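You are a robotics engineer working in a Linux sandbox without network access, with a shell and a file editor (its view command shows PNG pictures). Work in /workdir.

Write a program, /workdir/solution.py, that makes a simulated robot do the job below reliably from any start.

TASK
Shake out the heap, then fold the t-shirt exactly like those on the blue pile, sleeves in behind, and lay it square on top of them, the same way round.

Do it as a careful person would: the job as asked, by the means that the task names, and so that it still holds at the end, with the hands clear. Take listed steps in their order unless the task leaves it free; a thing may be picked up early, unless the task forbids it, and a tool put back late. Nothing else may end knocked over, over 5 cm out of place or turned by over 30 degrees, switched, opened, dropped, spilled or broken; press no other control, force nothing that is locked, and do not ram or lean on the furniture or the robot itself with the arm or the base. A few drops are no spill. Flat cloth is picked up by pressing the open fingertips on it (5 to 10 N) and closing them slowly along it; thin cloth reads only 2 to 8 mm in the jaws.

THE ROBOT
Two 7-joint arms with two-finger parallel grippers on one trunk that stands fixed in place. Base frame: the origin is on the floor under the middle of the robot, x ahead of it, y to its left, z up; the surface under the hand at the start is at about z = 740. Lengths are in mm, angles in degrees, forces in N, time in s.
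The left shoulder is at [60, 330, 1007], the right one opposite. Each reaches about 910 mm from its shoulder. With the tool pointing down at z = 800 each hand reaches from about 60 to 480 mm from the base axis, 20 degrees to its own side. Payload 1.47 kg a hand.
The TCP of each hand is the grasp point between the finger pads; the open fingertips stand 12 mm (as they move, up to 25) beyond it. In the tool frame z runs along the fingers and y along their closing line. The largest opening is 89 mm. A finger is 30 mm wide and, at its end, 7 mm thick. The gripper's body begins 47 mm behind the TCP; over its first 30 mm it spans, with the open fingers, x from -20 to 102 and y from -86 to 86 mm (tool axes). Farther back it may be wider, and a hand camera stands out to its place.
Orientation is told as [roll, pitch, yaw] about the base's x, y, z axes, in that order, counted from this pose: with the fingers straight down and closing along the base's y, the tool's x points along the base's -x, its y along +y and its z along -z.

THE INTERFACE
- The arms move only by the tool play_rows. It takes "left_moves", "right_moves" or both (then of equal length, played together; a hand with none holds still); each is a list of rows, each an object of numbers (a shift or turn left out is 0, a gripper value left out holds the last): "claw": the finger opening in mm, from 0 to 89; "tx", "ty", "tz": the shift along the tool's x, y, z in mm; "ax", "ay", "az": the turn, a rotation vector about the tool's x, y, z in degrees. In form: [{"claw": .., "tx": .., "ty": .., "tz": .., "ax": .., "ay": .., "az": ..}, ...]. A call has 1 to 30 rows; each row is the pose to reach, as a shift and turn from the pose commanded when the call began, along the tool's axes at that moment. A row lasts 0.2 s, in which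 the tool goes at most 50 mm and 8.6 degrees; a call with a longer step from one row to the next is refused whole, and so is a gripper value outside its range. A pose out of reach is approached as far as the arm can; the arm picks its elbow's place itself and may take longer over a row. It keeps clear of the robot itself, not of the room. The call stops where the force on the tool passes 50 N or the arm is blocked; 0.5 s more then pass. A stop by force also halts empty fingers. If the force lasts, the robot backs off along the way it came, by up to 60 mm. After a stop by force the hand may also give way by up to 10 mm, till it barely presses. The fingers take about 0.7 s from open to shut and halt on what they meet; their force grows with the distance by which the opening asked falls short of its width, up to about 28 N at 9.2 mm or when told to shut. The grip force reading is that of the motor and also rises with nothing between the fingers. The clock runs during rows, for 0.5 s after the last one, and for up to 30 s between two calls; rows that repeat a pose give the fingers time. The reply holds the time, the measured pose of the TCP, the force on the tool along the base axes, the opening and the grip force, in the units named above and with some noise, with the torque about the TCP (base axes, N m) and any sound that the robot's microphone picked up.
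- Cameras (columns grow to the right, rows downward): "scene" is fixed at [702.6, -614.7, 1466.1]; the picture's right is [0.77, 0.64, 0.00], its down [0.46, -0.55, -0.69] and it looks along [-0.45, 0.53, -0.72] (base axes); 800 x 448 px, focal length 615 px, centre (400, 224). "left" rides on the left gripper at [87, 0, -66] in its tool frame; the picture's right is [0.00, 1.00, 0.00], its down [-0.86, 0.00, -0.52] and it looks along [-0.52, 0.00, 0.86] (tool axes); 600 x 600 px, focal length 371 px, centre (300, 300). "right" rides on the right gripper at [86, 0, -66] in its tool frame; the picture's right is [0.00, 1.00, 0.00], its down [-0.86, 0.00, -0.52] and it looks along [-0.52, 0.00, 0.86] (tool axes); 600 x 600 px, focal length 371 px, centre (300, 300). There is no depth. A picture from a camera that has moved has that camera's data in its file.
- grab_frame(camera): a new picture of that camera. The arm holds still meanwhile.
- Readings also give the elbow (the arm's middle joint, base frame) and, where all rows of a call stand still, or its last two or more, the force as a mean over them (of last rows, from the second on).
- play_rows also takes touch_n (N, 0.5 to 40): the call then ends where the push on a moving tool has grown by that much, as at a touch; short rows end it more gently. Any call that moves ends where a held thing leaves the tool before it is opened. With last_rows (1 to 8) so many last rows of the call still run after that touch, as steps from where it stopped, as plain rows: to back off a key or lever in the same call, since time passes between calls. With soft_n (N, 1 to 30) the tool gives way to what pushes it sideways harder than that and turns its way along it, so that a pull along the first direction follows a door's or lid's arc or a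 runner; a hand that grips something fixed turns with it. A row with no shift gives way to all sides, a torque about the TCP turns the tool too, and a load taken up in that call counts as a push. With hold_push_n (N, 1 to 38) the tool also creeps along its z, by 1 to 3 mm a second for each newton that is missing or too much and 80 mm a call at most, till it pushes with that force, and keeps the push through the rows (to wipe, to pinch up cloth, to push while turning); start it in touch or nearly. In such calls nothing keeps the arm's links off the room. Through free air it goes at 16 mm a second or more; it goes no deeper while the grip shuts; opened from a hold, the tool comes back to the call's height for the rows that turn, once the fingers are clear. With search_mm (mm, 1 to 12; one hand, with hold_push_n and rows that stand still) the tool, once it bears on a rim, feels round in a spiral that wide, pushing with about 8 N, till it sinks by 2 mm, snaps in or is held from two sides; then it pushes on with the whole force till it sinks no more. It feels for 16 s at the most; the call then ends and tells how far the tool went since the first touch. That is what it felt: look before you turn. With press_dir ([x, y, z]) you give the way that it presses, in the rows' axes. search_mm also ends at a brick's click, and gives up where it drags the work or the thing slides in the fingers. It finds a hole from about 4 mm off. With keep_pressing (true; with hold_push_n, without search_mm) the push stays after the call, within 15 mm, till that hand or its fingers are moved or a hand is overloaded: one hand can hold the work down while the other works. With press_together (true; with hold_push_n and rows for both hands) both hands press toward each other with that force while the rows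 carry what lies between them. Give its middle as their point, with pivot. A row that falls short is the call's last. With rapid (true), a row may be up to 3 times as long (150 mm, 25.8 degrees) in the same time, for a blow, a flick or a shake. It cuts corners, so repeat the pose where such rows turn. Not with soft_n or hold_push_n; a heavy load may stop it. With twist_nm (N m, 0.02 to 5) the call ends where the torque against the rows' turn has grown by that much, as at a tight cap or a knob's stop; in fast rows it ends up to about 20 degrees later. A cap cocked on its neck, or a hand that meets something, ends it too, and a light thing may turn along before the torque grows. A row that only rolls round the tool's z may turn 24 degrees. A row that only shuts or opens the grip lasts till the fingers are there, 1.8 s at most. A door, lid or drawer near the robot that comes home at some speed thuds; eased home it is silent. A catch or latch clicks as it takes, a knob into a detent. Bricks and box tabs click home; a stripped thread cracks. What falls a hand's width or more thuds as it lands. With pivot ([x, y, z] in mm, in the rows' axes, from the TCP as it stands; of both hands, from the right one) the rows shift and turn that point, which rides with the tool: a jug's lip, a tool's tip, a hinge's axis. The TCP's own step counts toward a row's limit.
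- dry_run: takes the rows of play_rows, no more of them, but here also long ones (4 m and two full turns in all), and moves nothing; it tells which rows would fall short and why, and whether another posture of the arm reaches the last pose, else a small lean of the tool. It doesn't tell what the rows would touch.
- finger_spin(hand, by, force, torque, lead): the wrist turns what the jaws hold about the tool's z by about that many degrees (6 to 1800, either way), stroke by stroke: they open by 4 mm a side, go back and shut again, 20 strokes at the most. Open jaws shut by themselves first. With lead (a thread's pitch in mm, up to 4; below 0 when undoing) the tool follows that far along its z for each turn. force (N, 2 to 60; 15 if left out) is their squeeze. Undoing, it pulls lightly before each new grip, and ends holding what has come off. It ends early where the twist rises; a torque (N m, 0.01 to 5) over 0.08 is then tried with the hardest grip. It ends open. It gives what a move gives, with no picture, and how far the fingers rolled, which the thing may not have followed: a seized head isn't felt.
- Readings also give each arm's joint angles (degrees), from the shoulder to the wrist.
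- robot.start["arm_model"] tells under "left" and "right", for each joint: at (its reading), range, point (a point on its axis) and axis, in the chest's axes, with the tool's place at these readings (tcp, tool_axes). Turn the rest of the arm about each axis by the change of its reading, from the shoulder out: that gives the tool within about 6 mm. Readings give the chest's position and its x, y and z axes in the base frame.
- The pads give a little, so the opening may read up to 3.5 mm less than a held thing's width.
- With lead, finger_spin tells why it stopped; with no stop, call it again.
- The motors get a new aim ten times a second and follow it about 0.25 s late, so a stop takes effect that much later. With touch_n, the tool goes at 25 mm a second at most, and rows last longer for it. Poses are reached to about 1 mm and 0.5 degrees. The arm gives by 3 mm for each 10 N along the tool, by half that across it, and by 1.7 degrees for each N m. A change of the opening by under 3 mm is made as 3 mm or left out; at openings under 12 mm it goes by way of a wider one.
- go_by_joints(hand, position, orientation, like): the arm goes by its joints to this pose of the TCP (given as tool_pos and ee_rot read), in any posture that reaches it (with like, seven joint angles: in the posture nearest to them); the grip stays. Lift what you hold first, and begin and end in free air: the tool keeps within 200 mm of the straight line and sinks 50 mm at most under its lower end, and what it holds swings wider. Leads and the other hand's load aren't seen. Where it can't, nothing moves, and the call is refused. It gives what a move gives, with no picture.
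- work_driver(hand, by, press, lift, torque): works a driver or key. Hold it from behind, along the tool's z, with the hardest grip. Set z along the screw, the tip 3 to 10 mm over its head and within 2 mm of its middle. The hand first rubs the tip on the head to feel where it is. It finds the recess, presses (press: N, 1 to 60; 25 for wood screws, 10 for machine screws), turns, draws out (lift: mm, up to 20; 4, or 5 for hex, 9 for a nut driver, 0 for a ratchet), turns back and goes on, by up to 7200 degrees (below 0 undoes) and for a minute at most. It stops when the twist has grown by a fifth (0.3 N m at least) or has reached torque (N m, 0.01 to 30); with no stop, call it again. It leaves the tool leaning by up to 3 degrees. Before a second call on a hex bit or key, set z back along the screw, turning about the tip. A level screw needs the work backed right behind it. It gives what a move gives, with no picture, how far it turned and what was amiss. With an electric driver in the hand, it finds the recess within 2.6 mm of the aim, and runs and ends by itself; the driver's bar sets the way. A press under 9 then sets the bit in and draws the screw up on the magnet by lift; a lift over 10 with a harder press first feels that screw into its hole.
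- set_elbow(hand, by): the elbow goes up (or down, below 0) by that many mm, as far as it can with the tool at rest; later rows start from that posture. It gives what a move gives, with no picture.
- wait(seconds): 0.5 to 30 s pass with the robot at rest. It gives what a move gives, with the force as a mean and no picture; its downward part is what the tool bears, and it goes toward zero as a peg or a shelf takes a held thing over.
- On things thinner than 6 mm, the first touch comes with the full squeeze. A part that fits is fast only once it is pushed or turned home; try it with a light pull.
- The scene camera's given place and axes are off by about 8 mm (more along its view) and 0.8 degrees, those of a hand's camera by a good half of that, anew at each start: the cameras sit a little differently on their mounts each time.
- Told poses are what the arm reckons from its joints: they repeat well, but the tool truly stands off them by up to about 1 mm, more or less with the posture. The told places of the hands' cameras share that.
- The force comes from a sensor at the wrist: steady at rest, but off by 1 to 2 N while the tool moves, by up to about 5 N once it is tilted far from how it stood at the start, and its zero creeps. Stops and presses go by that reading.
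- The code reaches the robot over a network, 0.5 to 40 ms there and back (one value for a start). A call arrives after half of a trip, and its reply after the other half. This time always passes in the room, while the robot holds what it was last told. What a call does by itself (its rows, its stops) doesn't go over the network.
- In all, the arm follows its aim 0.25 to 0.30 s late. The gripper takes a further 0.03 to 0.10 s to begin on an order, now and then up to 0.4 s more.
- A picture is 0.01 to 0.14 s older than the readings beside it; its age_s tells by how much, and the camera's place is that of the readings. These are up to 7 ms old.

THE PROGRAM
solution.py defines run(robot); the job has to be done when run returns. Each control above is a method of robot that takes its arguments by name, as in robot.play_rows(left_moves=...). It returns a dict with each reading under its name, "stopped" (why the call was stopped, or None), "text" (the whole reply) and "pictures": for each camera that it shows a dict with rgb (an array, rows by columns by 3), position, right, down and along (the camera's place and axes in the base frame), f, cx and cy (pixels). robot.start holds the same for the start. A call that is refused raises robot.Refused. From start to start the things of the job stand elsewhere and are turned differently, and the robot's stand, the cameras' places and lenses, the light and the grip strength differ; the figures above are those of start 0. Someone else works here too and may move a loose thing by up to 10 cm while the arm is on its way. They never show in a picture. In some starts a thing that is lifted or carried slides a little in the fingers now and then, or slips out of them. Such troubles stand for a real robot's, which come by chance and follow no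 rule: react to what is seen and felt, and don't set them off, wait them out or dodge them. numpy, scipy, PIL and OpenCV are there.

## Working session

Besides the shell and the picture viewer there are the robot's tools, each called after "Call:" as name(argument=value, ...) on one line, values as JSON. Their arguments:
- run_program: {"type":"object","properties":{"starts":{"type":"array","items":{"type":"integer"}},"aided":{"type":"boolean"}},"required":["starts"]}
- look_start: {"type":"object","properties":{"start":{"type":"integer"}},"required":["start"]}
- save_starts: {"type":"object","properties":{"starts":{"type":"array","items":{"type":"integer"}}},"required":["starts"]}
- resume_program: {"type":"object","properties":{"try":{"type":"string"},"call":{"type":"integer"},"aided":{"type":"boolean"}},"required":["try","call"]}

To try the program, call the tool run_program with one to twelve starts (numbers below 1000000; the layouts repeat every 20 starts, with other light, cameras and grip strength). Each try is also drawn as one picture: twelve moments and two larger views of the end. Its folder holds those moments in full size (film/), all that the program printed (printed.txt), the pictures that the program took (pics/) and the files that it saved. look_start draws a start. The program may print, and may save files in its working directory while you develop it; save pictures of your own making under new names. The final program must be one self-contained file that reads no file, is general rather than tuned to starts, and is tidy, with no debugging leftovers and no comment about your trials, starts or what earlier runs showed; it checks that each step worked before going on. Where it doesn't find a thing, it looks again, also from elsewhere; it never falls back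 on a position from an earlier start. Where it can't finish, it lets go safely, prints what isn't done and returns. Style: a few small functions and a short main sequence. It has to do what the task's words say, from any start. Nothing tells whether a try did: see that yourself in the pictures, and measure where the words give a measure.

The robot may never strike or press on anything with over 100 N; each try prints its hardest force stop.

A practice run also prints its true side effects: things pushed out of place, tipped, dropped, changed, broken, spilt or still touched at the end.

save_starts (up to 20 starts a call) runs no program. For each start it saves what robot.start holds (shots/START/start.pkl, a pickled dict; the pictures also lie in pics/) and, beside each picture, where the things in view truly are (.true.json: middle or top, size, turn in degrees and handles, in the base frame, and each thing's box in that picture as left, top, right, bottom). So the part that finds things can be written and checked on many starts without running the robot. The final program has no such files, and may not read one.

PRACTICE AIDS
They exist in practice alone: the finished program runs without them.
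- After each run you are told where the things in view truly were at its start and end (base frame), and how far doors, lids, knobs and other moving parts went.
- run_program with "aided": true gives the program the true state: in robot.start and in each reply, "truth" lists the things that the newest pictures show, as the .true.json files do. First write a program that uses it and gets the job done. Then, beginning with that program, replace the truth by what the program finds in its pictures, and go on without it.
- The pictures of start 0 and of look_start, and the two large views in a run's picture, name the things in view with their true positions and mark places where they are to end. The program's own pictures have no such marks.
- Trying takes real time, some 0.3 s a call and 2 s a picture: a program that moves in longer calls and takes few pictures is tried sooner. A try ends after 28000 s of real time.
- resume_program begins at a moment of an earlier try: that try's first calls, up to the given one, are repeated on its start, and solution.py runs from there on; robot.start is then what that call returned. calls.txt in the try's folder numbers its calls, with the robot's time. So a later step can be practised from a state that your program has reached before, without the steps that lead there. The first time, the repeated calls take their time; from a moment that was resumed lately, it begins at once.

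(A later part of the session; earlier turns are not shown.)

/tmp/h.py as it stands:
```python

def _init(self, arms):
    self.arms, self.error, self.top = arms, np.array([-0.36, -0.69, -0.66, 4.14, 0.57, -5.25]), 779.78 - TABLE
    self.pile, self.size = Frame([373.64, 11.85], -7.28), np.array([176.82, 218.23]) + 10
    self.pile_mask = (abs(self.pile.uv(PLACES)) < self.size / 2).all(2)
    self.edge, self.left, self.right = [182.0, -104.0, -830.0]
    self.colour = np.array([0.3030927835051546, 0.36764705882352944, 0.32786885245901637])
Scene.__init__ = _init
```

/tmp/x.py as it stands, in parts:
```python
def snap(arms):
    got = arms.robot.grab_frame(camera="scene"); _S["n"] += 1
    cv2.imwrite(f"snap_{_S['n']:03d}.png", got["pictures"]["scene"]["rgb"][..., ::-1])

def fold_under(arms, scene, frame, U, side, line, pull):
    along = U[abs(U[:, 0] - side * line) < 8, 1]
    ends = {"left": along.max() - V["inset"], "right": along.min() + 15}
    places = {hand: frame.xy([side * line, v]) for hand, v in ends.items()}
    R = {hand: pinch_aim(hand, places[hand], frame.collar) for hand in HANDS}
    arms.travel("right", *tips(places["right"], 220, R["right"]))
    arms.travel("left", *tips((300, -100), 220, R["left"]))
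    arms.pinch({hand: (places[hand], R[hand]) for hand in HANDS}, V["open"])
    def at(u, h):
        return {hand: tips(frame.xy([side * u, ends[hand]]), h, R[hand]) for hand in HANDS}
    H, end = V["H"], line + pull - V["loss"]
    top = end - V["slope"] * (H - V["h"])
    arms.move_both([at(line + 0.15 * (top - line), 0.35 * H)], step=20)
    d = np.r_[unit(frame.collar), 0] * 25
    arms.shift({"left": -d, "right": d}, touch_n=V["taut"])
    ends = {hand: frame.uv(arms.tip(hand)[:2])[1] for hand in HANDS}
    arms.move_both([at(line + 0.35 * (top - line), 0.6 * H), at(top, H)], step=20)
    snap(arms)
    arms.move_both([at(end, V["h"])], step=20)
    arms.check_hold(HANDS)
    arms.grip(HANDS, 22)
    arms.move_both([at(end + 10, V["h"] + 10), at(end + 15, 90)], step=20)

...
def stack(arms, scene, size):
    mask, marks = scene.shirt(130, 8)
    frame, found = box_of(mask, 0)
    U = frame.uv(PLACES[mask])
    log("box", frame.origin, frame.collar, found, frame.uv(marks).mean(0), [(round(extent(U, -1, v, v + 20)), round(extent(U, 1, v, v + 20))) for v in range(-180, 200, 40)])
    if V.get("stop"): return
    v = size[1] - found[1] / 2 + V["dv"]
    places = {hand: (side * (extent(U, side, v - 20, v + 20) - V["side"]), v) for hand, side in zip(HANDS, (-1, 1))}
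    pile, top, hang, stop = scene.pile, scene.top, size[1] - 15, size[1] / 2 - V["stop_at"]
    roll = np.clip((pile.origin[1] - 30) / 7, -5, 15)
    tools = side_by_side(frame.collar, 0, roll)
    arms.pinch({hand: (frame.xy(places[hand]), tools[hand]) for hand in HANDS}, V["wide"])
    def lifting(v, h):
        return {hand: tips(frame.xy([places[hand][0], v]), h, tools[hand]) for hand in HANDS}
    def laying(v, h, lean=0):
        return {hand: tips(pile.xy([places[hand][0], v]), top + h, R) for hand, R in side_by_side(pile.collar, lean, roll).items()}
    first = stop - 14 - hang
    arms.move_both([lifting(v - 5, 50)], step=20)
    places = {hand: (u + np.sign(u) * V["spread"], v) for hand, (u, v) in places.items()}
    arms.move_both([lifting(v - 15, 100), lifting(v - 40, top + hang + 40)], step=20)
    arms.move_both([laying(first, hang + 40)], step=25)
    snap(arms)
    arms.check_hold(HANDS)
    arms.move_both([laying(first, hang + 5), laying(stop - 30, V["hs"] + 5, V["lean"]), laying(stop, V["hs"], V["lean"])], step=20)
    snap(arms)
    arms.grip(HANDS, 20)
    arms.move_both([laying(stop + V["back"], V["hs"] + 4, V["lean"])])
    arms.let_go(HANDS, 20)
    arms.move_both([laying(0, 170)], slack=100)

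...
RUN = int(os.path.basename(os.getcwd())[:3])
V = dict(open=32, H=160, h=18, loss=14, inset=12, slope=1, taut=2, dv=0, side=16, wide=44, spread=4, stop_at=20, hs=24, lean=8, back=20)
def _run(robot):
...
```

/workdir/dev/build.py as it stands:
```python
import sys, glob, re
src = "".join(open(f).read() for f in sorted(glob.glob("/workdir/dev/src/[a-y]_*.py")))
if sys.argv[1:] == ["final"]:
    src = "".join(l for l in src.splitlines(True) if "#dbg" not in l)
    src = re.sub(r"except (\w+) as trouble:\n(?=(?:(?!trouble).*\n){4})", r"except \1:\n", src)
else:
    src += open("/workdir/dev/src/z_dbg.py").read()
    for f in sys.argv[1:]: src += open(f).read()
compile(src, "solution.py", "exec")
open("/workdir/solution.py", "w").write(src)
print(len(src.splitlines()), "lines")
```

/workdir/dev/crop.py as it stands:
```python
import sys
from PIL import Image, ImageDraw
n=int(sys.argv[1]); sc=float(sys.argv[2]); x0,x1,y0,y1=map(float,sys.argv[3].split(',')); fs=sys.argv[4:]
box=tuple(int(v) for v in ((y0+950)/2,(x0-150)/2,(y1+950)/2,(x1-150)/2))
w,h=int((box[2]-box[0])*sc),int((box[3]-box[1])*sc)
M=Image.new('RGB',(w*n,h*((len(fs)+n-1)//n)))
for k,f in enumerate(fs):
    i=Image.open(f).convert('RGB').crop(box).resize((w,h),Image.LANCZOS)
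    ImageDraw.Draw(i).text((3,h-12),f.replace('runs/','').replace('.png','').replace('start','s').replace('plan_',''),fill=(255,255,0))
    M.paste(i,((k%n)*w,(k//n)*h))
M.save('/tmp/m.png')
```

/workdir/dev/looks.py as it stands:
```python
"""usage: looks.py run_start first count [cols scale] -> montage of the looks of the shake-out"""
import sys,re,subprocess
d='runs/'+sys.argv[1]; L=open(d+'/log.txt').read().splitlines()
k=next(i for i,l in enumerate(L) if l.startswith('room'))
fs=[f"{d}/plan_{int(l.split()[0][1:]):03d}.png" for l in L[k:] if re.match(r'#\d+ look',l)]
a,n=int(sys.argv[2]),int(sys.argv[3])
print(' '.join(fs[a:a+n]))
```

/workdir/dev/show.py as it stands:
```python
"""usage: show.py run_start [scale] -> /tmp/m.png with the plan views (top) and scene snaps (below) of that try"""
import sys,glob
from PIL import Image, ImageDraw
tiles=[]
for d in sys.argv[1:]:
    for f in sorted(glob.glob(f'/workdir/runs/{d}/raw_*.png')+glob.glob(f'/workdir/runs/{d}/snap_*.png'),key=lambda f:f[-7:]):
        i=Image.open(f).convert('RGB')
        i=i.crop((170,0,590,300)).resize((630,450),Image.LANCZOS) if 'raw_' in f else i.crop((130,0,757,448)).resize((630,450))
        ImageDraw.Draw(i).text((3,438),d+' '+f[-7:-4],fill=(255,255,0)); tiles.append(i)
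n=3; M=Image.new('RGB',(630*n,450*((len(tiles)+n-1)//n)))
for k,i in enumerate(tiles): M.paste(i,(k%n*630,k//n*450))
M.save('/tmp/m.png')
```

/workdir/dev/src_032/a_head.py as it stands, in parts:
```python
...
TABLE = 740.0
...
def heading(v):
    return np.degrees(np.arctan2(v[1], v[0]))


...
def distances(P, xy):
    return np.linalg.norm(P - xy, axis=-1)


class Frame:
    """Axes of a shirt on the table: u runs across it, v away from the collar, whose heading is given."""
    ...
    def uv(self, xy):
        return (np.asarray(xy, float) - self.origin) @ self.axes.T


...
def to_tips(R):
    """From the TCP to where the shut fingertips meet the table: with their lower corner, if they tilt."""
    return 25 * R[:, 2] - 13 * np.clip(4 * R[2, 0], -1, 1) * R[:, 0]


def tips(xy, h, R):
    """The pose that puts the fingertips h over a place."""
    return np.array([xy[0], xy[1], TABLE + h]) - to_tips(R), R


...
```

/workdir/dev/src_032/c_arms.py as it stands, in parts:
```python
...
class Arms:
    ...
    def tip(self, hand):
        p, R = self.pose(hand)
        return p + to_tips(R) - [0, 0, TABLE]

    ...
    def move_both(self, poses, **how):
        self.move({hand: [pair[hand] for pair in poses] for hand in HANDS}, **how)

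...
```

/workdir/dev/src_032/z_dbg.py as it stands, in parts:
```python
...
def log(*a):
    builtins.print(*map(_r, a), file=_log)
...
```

View /tmp/m.png

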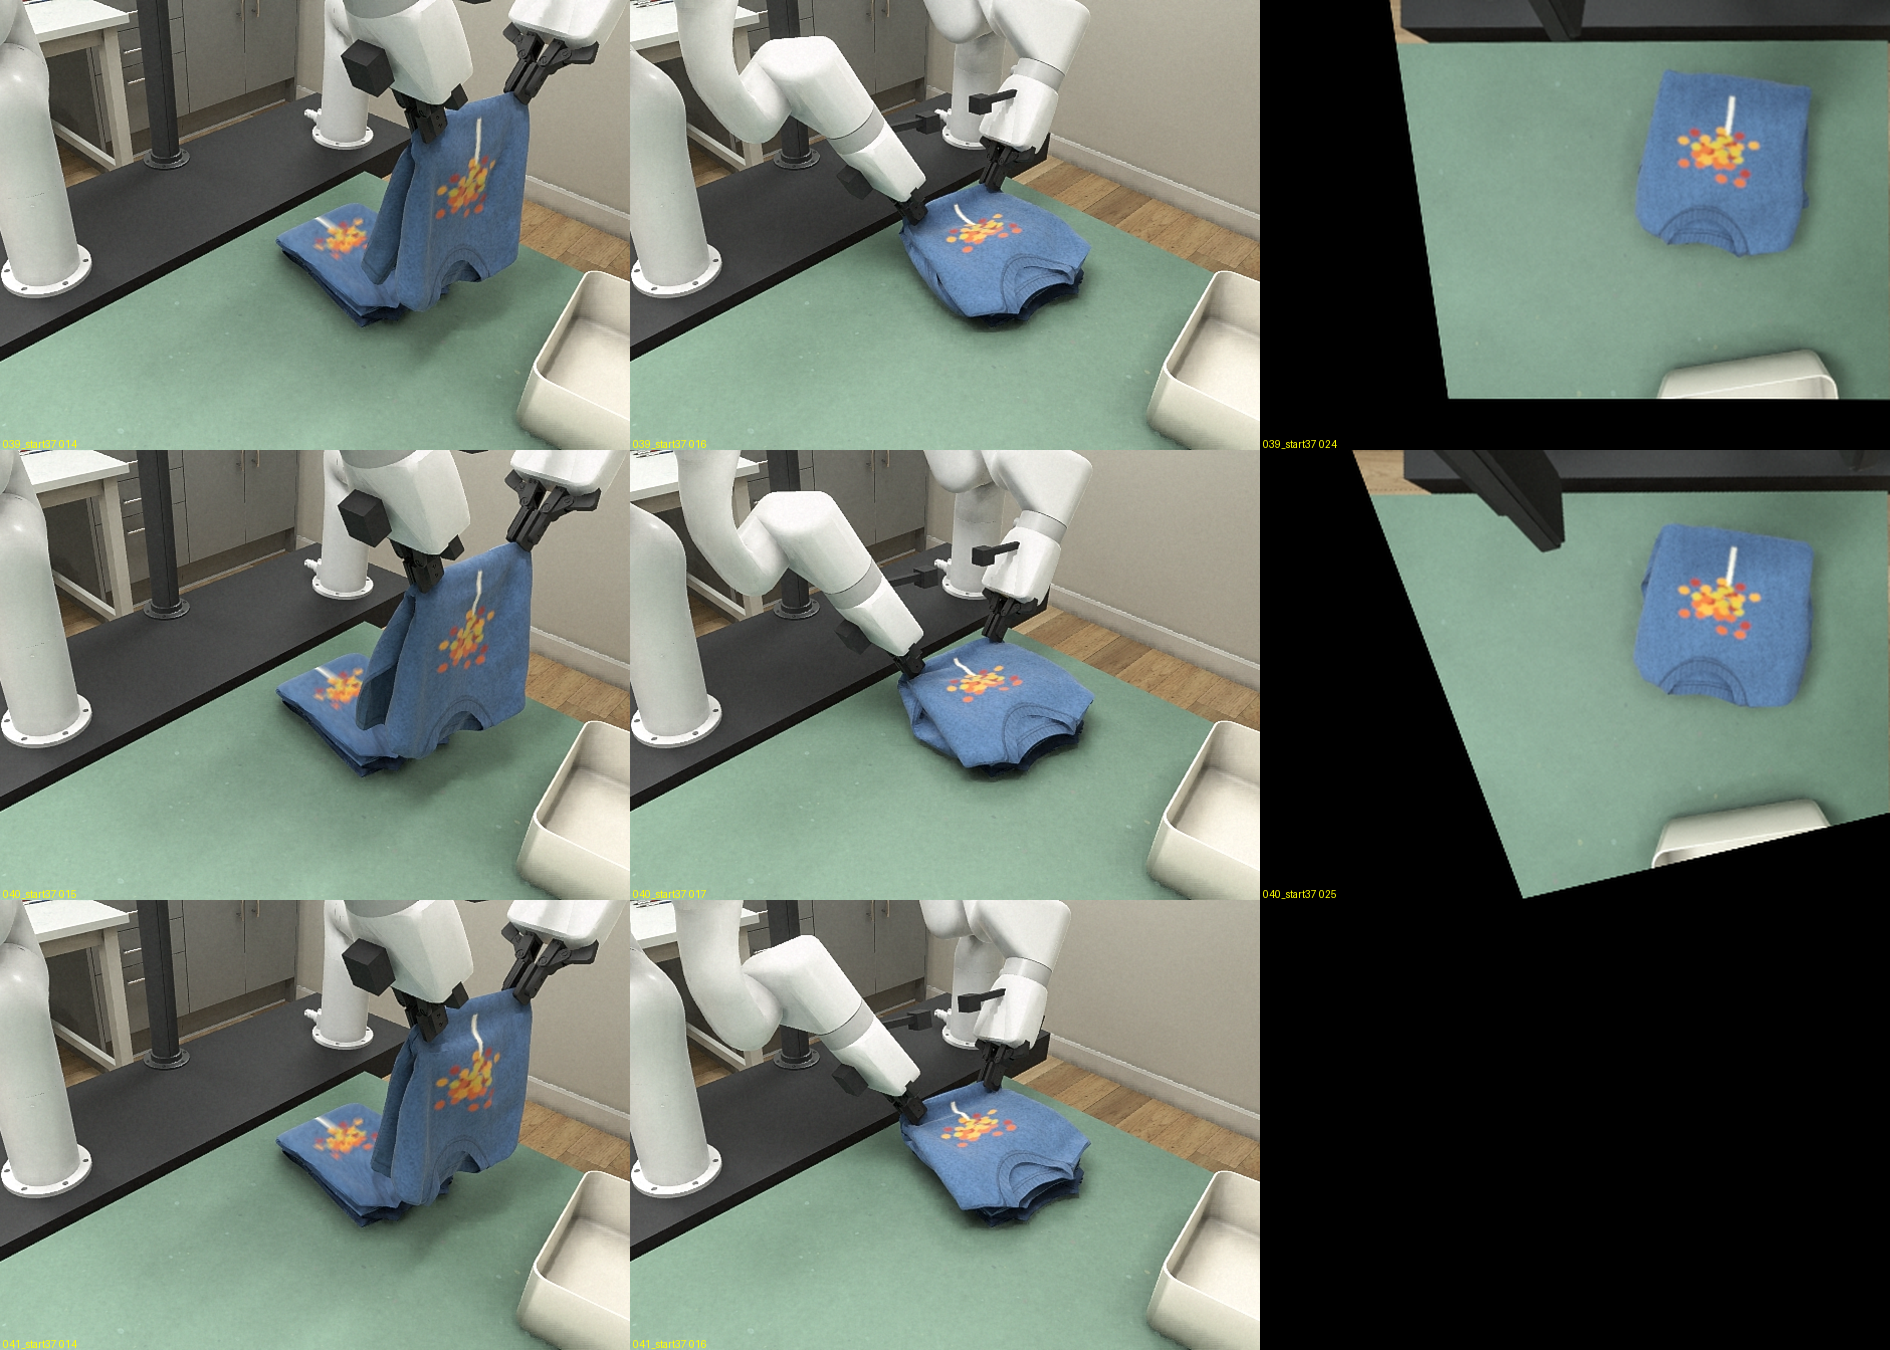

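```bash
cd /workdir; python3 - <<'E'
s=open('/tmp/x.py').read()
s=s.replace('''def fold_under''','''    t = next(t for t in got["truth"] if "own_corners" in t); C = np.array(t["own_corners"])
    a, b = arms.tip("left"), arms.tip("right"); f = Frame((a + b)[:2] / 2, heading(b - a) + 90)
    log("SNAP half", distances(a, b) / 2, np.c_[f.uv(C[:, :2]), C[:, 2] - TABLE - a[2]].round())

def fold_under''',1).replace('[..., ::-1])\n\n    t =','[..., ::-1])\n    t =')
s=s.replace('''    def lifting(v, h):''','''    def toe(hand, R): return Rot.from_euler("z", V["toe"] * (1 if hand == "left" else -1), degrees=True).as_matrix() @ R
    def lifting(v, h):''').replace('''    arms.move_both([laying(first, hang + 40)], step=25)
''','''    arms.move_both([laying(first, hang + 40)], step=25)
    if V["toe"]:
        snap(arms)
        base = laying(first, hang + 40)
        for k in (1, -1):
            V["toe"] *= k
            arms.move_both([{hand: tips((p + to_tips(R))[:2], top + hang + 40, toe(hand, R)) for hand, (p, R) in base.items()}], slack=40); snap(arms)
        arms.move_both([base])
''').replace("back=20)","back=20, toe=0)")
open('/tmp/x.py','w').write(s)
E
cat > /tmp/s.py <<'E'
STAGE=3
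V.update({42: dict(side=22, wide=54, spread=8, back=12, toe=25), 43: dict(side=32, wide=54, spread=7, back=12), 44: dict(side=22, wide=72, spread=8, back=12)}[RUN]); log(V)
E
python3 dev/build.py /tmp/h.py /tmp/x.py /tmp/s.py; sed -n 1,8p /tmp/x.py
```

```text
883 lines
def snap(arms):
    got = arms.robot.grab_frame(camera="scene"); _S["n"] += 1
    cv2.imwrite(f"snap_{_S['n']:03d}.png", got["pictures"]["scene"]["rgb"][..., ::-1])
    t = next(t for t in got["truth"] if "own_corners" in t); C = np.array(t["own_corners"])
    a, b = arms.tip("left"), arms.tip("right"); f = Frame((a + b)[:2] / 2, heading(b - a) + 90)
    log("SNAP half", distances(a, b) / 2, np.c_[f.uv(C[:, :2]), C[:, 2] - TABLE - a[2]].round())

def fold_under(arms, scene, frame, U, side, line, pull):
```

Call:
resume_program(try="036_start37", call=132, aided=true)

```text
start 37: the program ran to its end; ended at 333 s after 30 calls; force stops 0; side effects: none; picture: runs/042_start37/film.png
truly, at the start (base frame, mm): blue painting t-shirt middle [518.0, -241.0, 772.0], its own corners (two of the hem, then the upper outer ends) [[439.0, -245.0, 741.0], [511.0, -236.0, 741.0], [567.0, -339.0, 741.0], [463.0, -164.0, 741.0]], the middle of its top edge [602.0, -263.0, 745.0], 20% lying open; folded painting t-shirt middle [372.0, 12.0, 771.0], turned -97.0 degrees; folded painting t-shirt middle [382.0, 9.0, 750.0], turned -99.0 degrees; washing basket middle [796.0, 51.0, 782.0], turned 98.0 degrees
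truly, at the end (base frame, mm): blue painting t-shirt middle [358.0, 15.0, 794.0], its own corners (two of the hem, then the upper outer ends) [[438.0, 105.0, 776.0], [425.0, -66.0, 789.0], [404.0, -10.0, 792.0], [414.0, 41.0, 795.0]], the middle of its top edge [470.0, -17.0, 783.0], 34% lying open; folded painting t-shirt middle [372.0, 12.0, 771.0], turned -97.0 degrees; folded painting t-shirt middle [382.0, 9.0, 750.0], turned -99.0 degrees
```

Call:
resume_program(try="036_start37", call=132, aided=true)

```text
start 37: the program ran to its end; ended at 332 s after 24 calls; force stops 0; side effects: none; picture: runs/043_start37/film.png
truly, at the start (base frame, mm): blue painting t-shirt middle [518.0, -241.0, 772.0], its own corners (two of the hem, then the upper outer ends) [[439.0, -245.0, 741.0], [511.0, -236.0, 741.0], [567.0, -339.0, 741.0], [463.0, -164.0, 741.0]], the middle of its top edge [602.0, -263.0, 745.0], 20% lying open; folded painting t-shirt middle [372.0, 12.0, 771.0], turned -97.0 degrees; folded painting t-shirt middle [382.0, 9.0, 750.0], turned -99.0 degrees; washing basket middle [796.0, 51.0, 782.0], turned 98.0 degrees
truly, at the end (base frame, mm): blue painting t-shirt middle [355.0, 13.0, 796.0], its own corners (two of the hem, then the upper outer ends) [[413.0, 94.0, 787.0], [413.0, -80.0, 787.0], [391.0, -6.0, 785.0], [397.0, 36.0, 793.0]], the middle of its top edge [472.0, -20.0, 783.0], 33% lying open; folded painting t-shirt middle [372.0, 12.0, 771.0], turned -97.0 degrees; folded painting t-shirt middle [382.0, 9.0, 750.0], turned -99.0 degrees
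```

Call:
resume_program(try="036_start37", call=132, aided=true)

```text
start 37: the program ran to its end; ended at 330 s after 24 calls; force stops 0; side effects: none; picture: runs/044_start37/film.png
truly, at the start (base frame, mm): blue painting t-shirt middle [518.0, -241.0, 772.0], its own corners (two of the hem, then the upper outer ends) [[439.0, -245.0, 741.0], [511.0, -236.0, 741.0], [567.0, -339.0, 741.0], [463.0, -164.0, 741.0]], the middle of its top edge [602.0, -263.0, 745.0], 20% lying open; folded painting t-shirt middle [372.0, 12.0, 771.0], turned -97.0 degrees; folded painting t-shirt middle [382.0, 9.0, 750.0], turned -99.0 degrees; washing basket middle [796.0, 51.0, 782.0], turned 98.0 degrees
truly, at the end (base frame, mm): blue painting t-shirt middle [347.0, 17.0, 793.0], its own corners (two of the hem, then the upper outer ends) [[430.0, 111.0, 778.0], [422.0, -88.0, 790.0], [390.0, 1.0, 795.0], [383.0, 39.0, 794.0]], the middle of its top edge [457.0, -14.0, 783.0], 32% lying open; folded painting t-shirt middle [372.0, 12.0, 771.0], turned -97.0 degrees; folded painting t-shirt middle [382.0, 9.0, 750.0], turned -99.0 degrees
```

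```bash
cd /workdir; for r in 042 043 044; do grep  "SNAP\|CHECK\|RESULT\|hold_push\|SHORT\|Error" runs/${r}_start37/log.txt | cut -c1-260; rm runs/${r}_start37/raw_003.png; done; python3 dev/show.py 042_start37 043_start37 044_start37
```

```text
#8 [22s 300] hold_push_n press_dir claw0  | l [421, -171, 4] F[1.0, 0.0, 7.6] w6.3 g23 j-45
#10 [48s 304] hold_push_n press_dir claw0  | r [426, -313, 5] F[1.1, 0.4, 6.7] w6.7 g20 j-116
SNAP half 79.71 [[-87.0, 7.0, -168.0], [74.0, 11.0, -188.0], [8.0, 6.0, -138.0], [-36.0, 17.0, -138.0]]
SNAP half 79.15 [[-84.0, 15.0, -168.0], [70.0, 16.0, -187.0], [7.0, 5.0, -137.0], [-32.0, 16.0, -138.0]]
SNAP half 80.35 [[-84.0, -2.0, -170.0], [78.0, 7.0, -188.0], [13.0, 12.0, -139.0], [-37.0, 14.0, -139.0]]
SNAP half 80.05 [[-90.0, 5.0, -169.0], [78.0, 11.0, -188.0], [13.0, 6.0, -140.0], [-38.0, 15.0, -140.0]]
SNAP half 79.28 [[-102.0, -146.0, -28.0], [70.0, -154.0, -14.0], [17.0, -126.0, -12.0], [-35.0, -130.0, -9.0]]
CHECK 24.88 [-116.15, -113.12] [118.29, 120.59] 595 [15.37, 21.07] [186.82, 228.23]
RESULT {'corners': [[92.0, 113.0], [110.0, -85.0], [-108.0, -85.0], [-91.0, 114.0]], 'neck': [17.0, -101.0], 'own': [[-100.0, -54.0], [71.0, -62.0], [18.0, -34.0], [-34.0, -38.0]], 'top': 819.0, 'est': [[-0.0, -2.0], 0]}
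#8 [26s 300] hold_push_n press_dir claw0  | l [421, -180, 4] F[0.7, -0.9, 6.4] w6.1 g22 j-39
#10 [50s 305] hold_push_n press_dir claw0  | r [425, -303, 5] F[-0.8, -0.1, 7.3] w6.7 g17 j-116
SNAP half 68.26 [[-82.0, 19.0, -164.0], [86.0, 20.0, -187.0], [8.0, 9.0, -130.0], [-33.0, 25.0, -137.0]]
SNAP half 69.35 [[-86.0, -121.0, -18.0], [87.0, -143.0, -16.0], [16.0, -113.0, -20.0], [-26.0, -112.0, -13.0]]
CHECK 21.67 [-107.83, -111.9] [115.08, 127.69] 637 [16.36, 23.14] [186.82, 228.23]
RESULT {'corners': [[89.0, 109.0], [112.0, -86.0], [-93.0, -93.0], [-84.0, 119.0]], 'neck': [20.0, -103.0], 'own': [[-86.0, -31.0], [86.0, -52.0], [16.0, -21.0], [-27.0, -22.0]], 'top': 821.0, 'est': [[-0.0, -2.0], 0]}
#8 [22s 300] hold_push_n press_dir claw0  | l [421, -171, 5] F[-0.6, -0.4, 6.9] w7.1 g18 j-46
#10 [50s 305] hold_push_n press_dir claw0  | r [426, -314, 4] F[-0.8, 0.1, 6.9] w7.1 g19 j-115
SNAP half 80.29 [[-99.0, 4.0, -156.0], [93.0, 7.0, -182.0], [12.0, 8.0, -123.0], [-27.0, 16.0, -129.0]]
SNAP half 79.93 [[-104.0, -138.0, -25.0], [95.0, -156.0, -13.0], [10.0, -113.0, -9.0], [-27.0, -101.0, -10.0]]
CHECK 21.88 [-113.15, -105.14] [115.29, 134.27] 611 [12.33, 38.05] [186.82, 228.23]
RESULT {'corners': [[92.0, 127.0], [113.0, -75.0], [-91.0, -83.0], [-92.0, 126.0]], 'neck': [15.0, -88.0], 'own': [[-105.0, -46.0], [93.0, -62.0], [9.0, -19.0], [-28.0, -8.0]], 'top': 816.0, 'est': [[-0.0, -2.0], 0]}
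```

View /tmp/m.png

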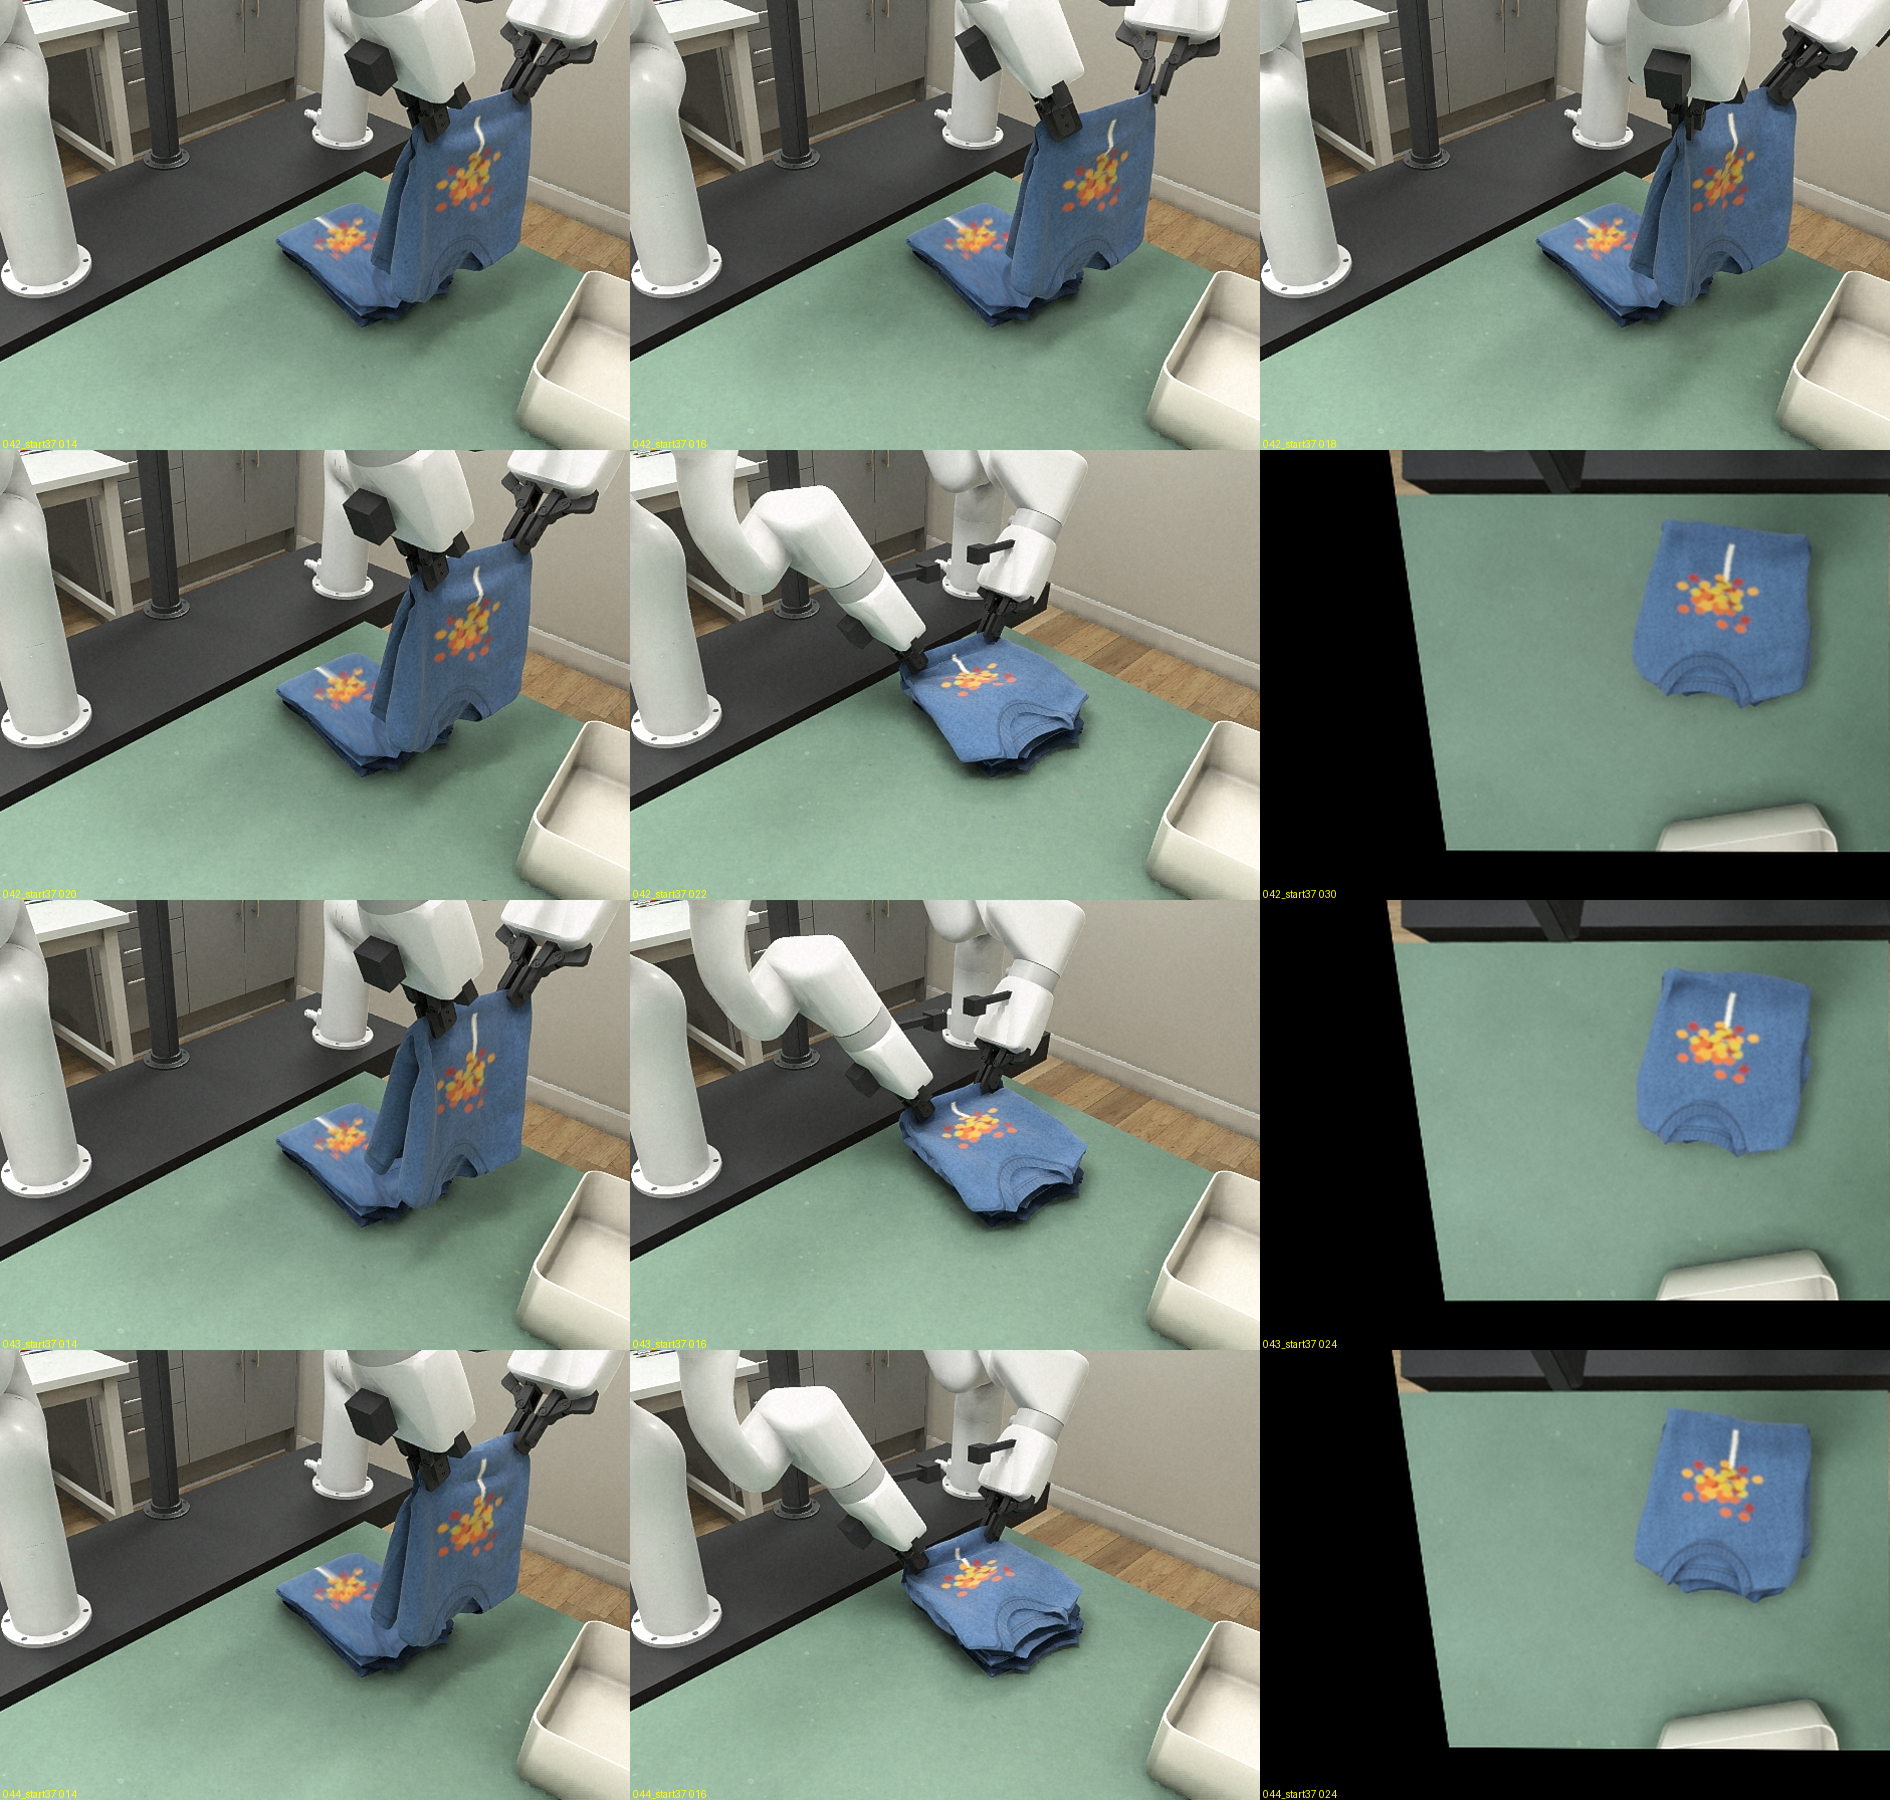

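```bash
cd /workdir; python3 dev/crop.py 11 0.47 150,850,-720,20 $(for s in 33 36 40 47; do python3 dev/looks.py 032_start$s 0 11; done); for s in 33 36 40 47; do echo $s; grep "^STATE\|^HEM\|^open" runs/032_start$s/log.txt | tr '\n' ';' | sed 's/STATE/\n/g' | cut -c1-150; echo; done
```

```text
33

 None False None;
 string False None;
 string False None;open 111.59 [261.25, 228.93] [250.5, 308.82, 239.07];
 stretch False [[521.0, -407.0], 146, 161];HEM side 1 -999.0 0;
 hem True [[698.0, -284.0], 190, 146];HEM side -1 -158.27 1284;
 string True None;
 stretch True [[503.0, -219.0], 218, 161];HEM side -1 -104.68 529;
 string True None;open 98.51 [215.09, 273.01] [330.97, 316.55, 242.01];
 stretch False None;open 42.1 [185.38, 218.62] [358.11, 358.18, 354.25];
 restretch False [[676.0, -334.0], 181, 150];HEM side -1 -195.69 56;
 string False None;

36

 None False None;
 string True None;
 stretch True None;open 96.25 [269.49, 202.55] [236.61, 289.3, 293.8];
 restretch False None;
 string False None;
 string False None;
 string True None;
 string True None;
 stretch True [[518.0, -455.0], 172, 142];HEM side -1 -182.01 726;
 string True None;open 49.09 [213.06, 231.49] [359.64, 365.95, 357.7];
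 stretch False [[564.0, -409.0], 178, 147];HEM side 1 -999.0 0;

40

 None False None;
 string False None;
 string False None;open 127.4 [213.39, 222.59] [297.75, 284.79, 187.98];
 stretch False None;
 restretch True None;
 string True None;
 stretch True None;open 26.76 [230.87, 153.26] [353.02, 372.35, 384.96];
 restretch False [[591.0, -293.0], 190, 155];HEM side 1 -999.0 0;open 7.52 [218.44, 190.35] [388.93, 401.24, 423.73];
 hem False [[630.0, -337.0], 177, 157];HEM side 1 -999.0 0;open 9.23 [209.88, 169.53] [380.6, 399.31, 421.96];
 hem False [[634.0, -308.0], 179, 164];HEM side 1 -999.0 0;open 8.27 [204.62, 171.56] [382.1, 400.74, 413.11];
 hem False None;

47

 None False None;
 string False None;
 stretch True None;
 restretch True [[525.0, -388.0], 187, 147];HEM side -1 -241.87 306;
 string True None;
 stretch True [[520.0, -429.0], 176, 145];HEM side -1 -185.56 456;
 string True None;
 stretch True [[503.0, -349.0], 182, 143];HEM side -1 -216.69 396;
 string True None;open 95.41 [218.82, 261.7] [304.24, 304.19, 246.1];
 stretch False None;open 37.23 [142.24, 227.0] [342.5, 334.06, 315.54];
 restretch False [[550.0, -406.0], 176, 158];HEM side 1 -999.0 0;
```

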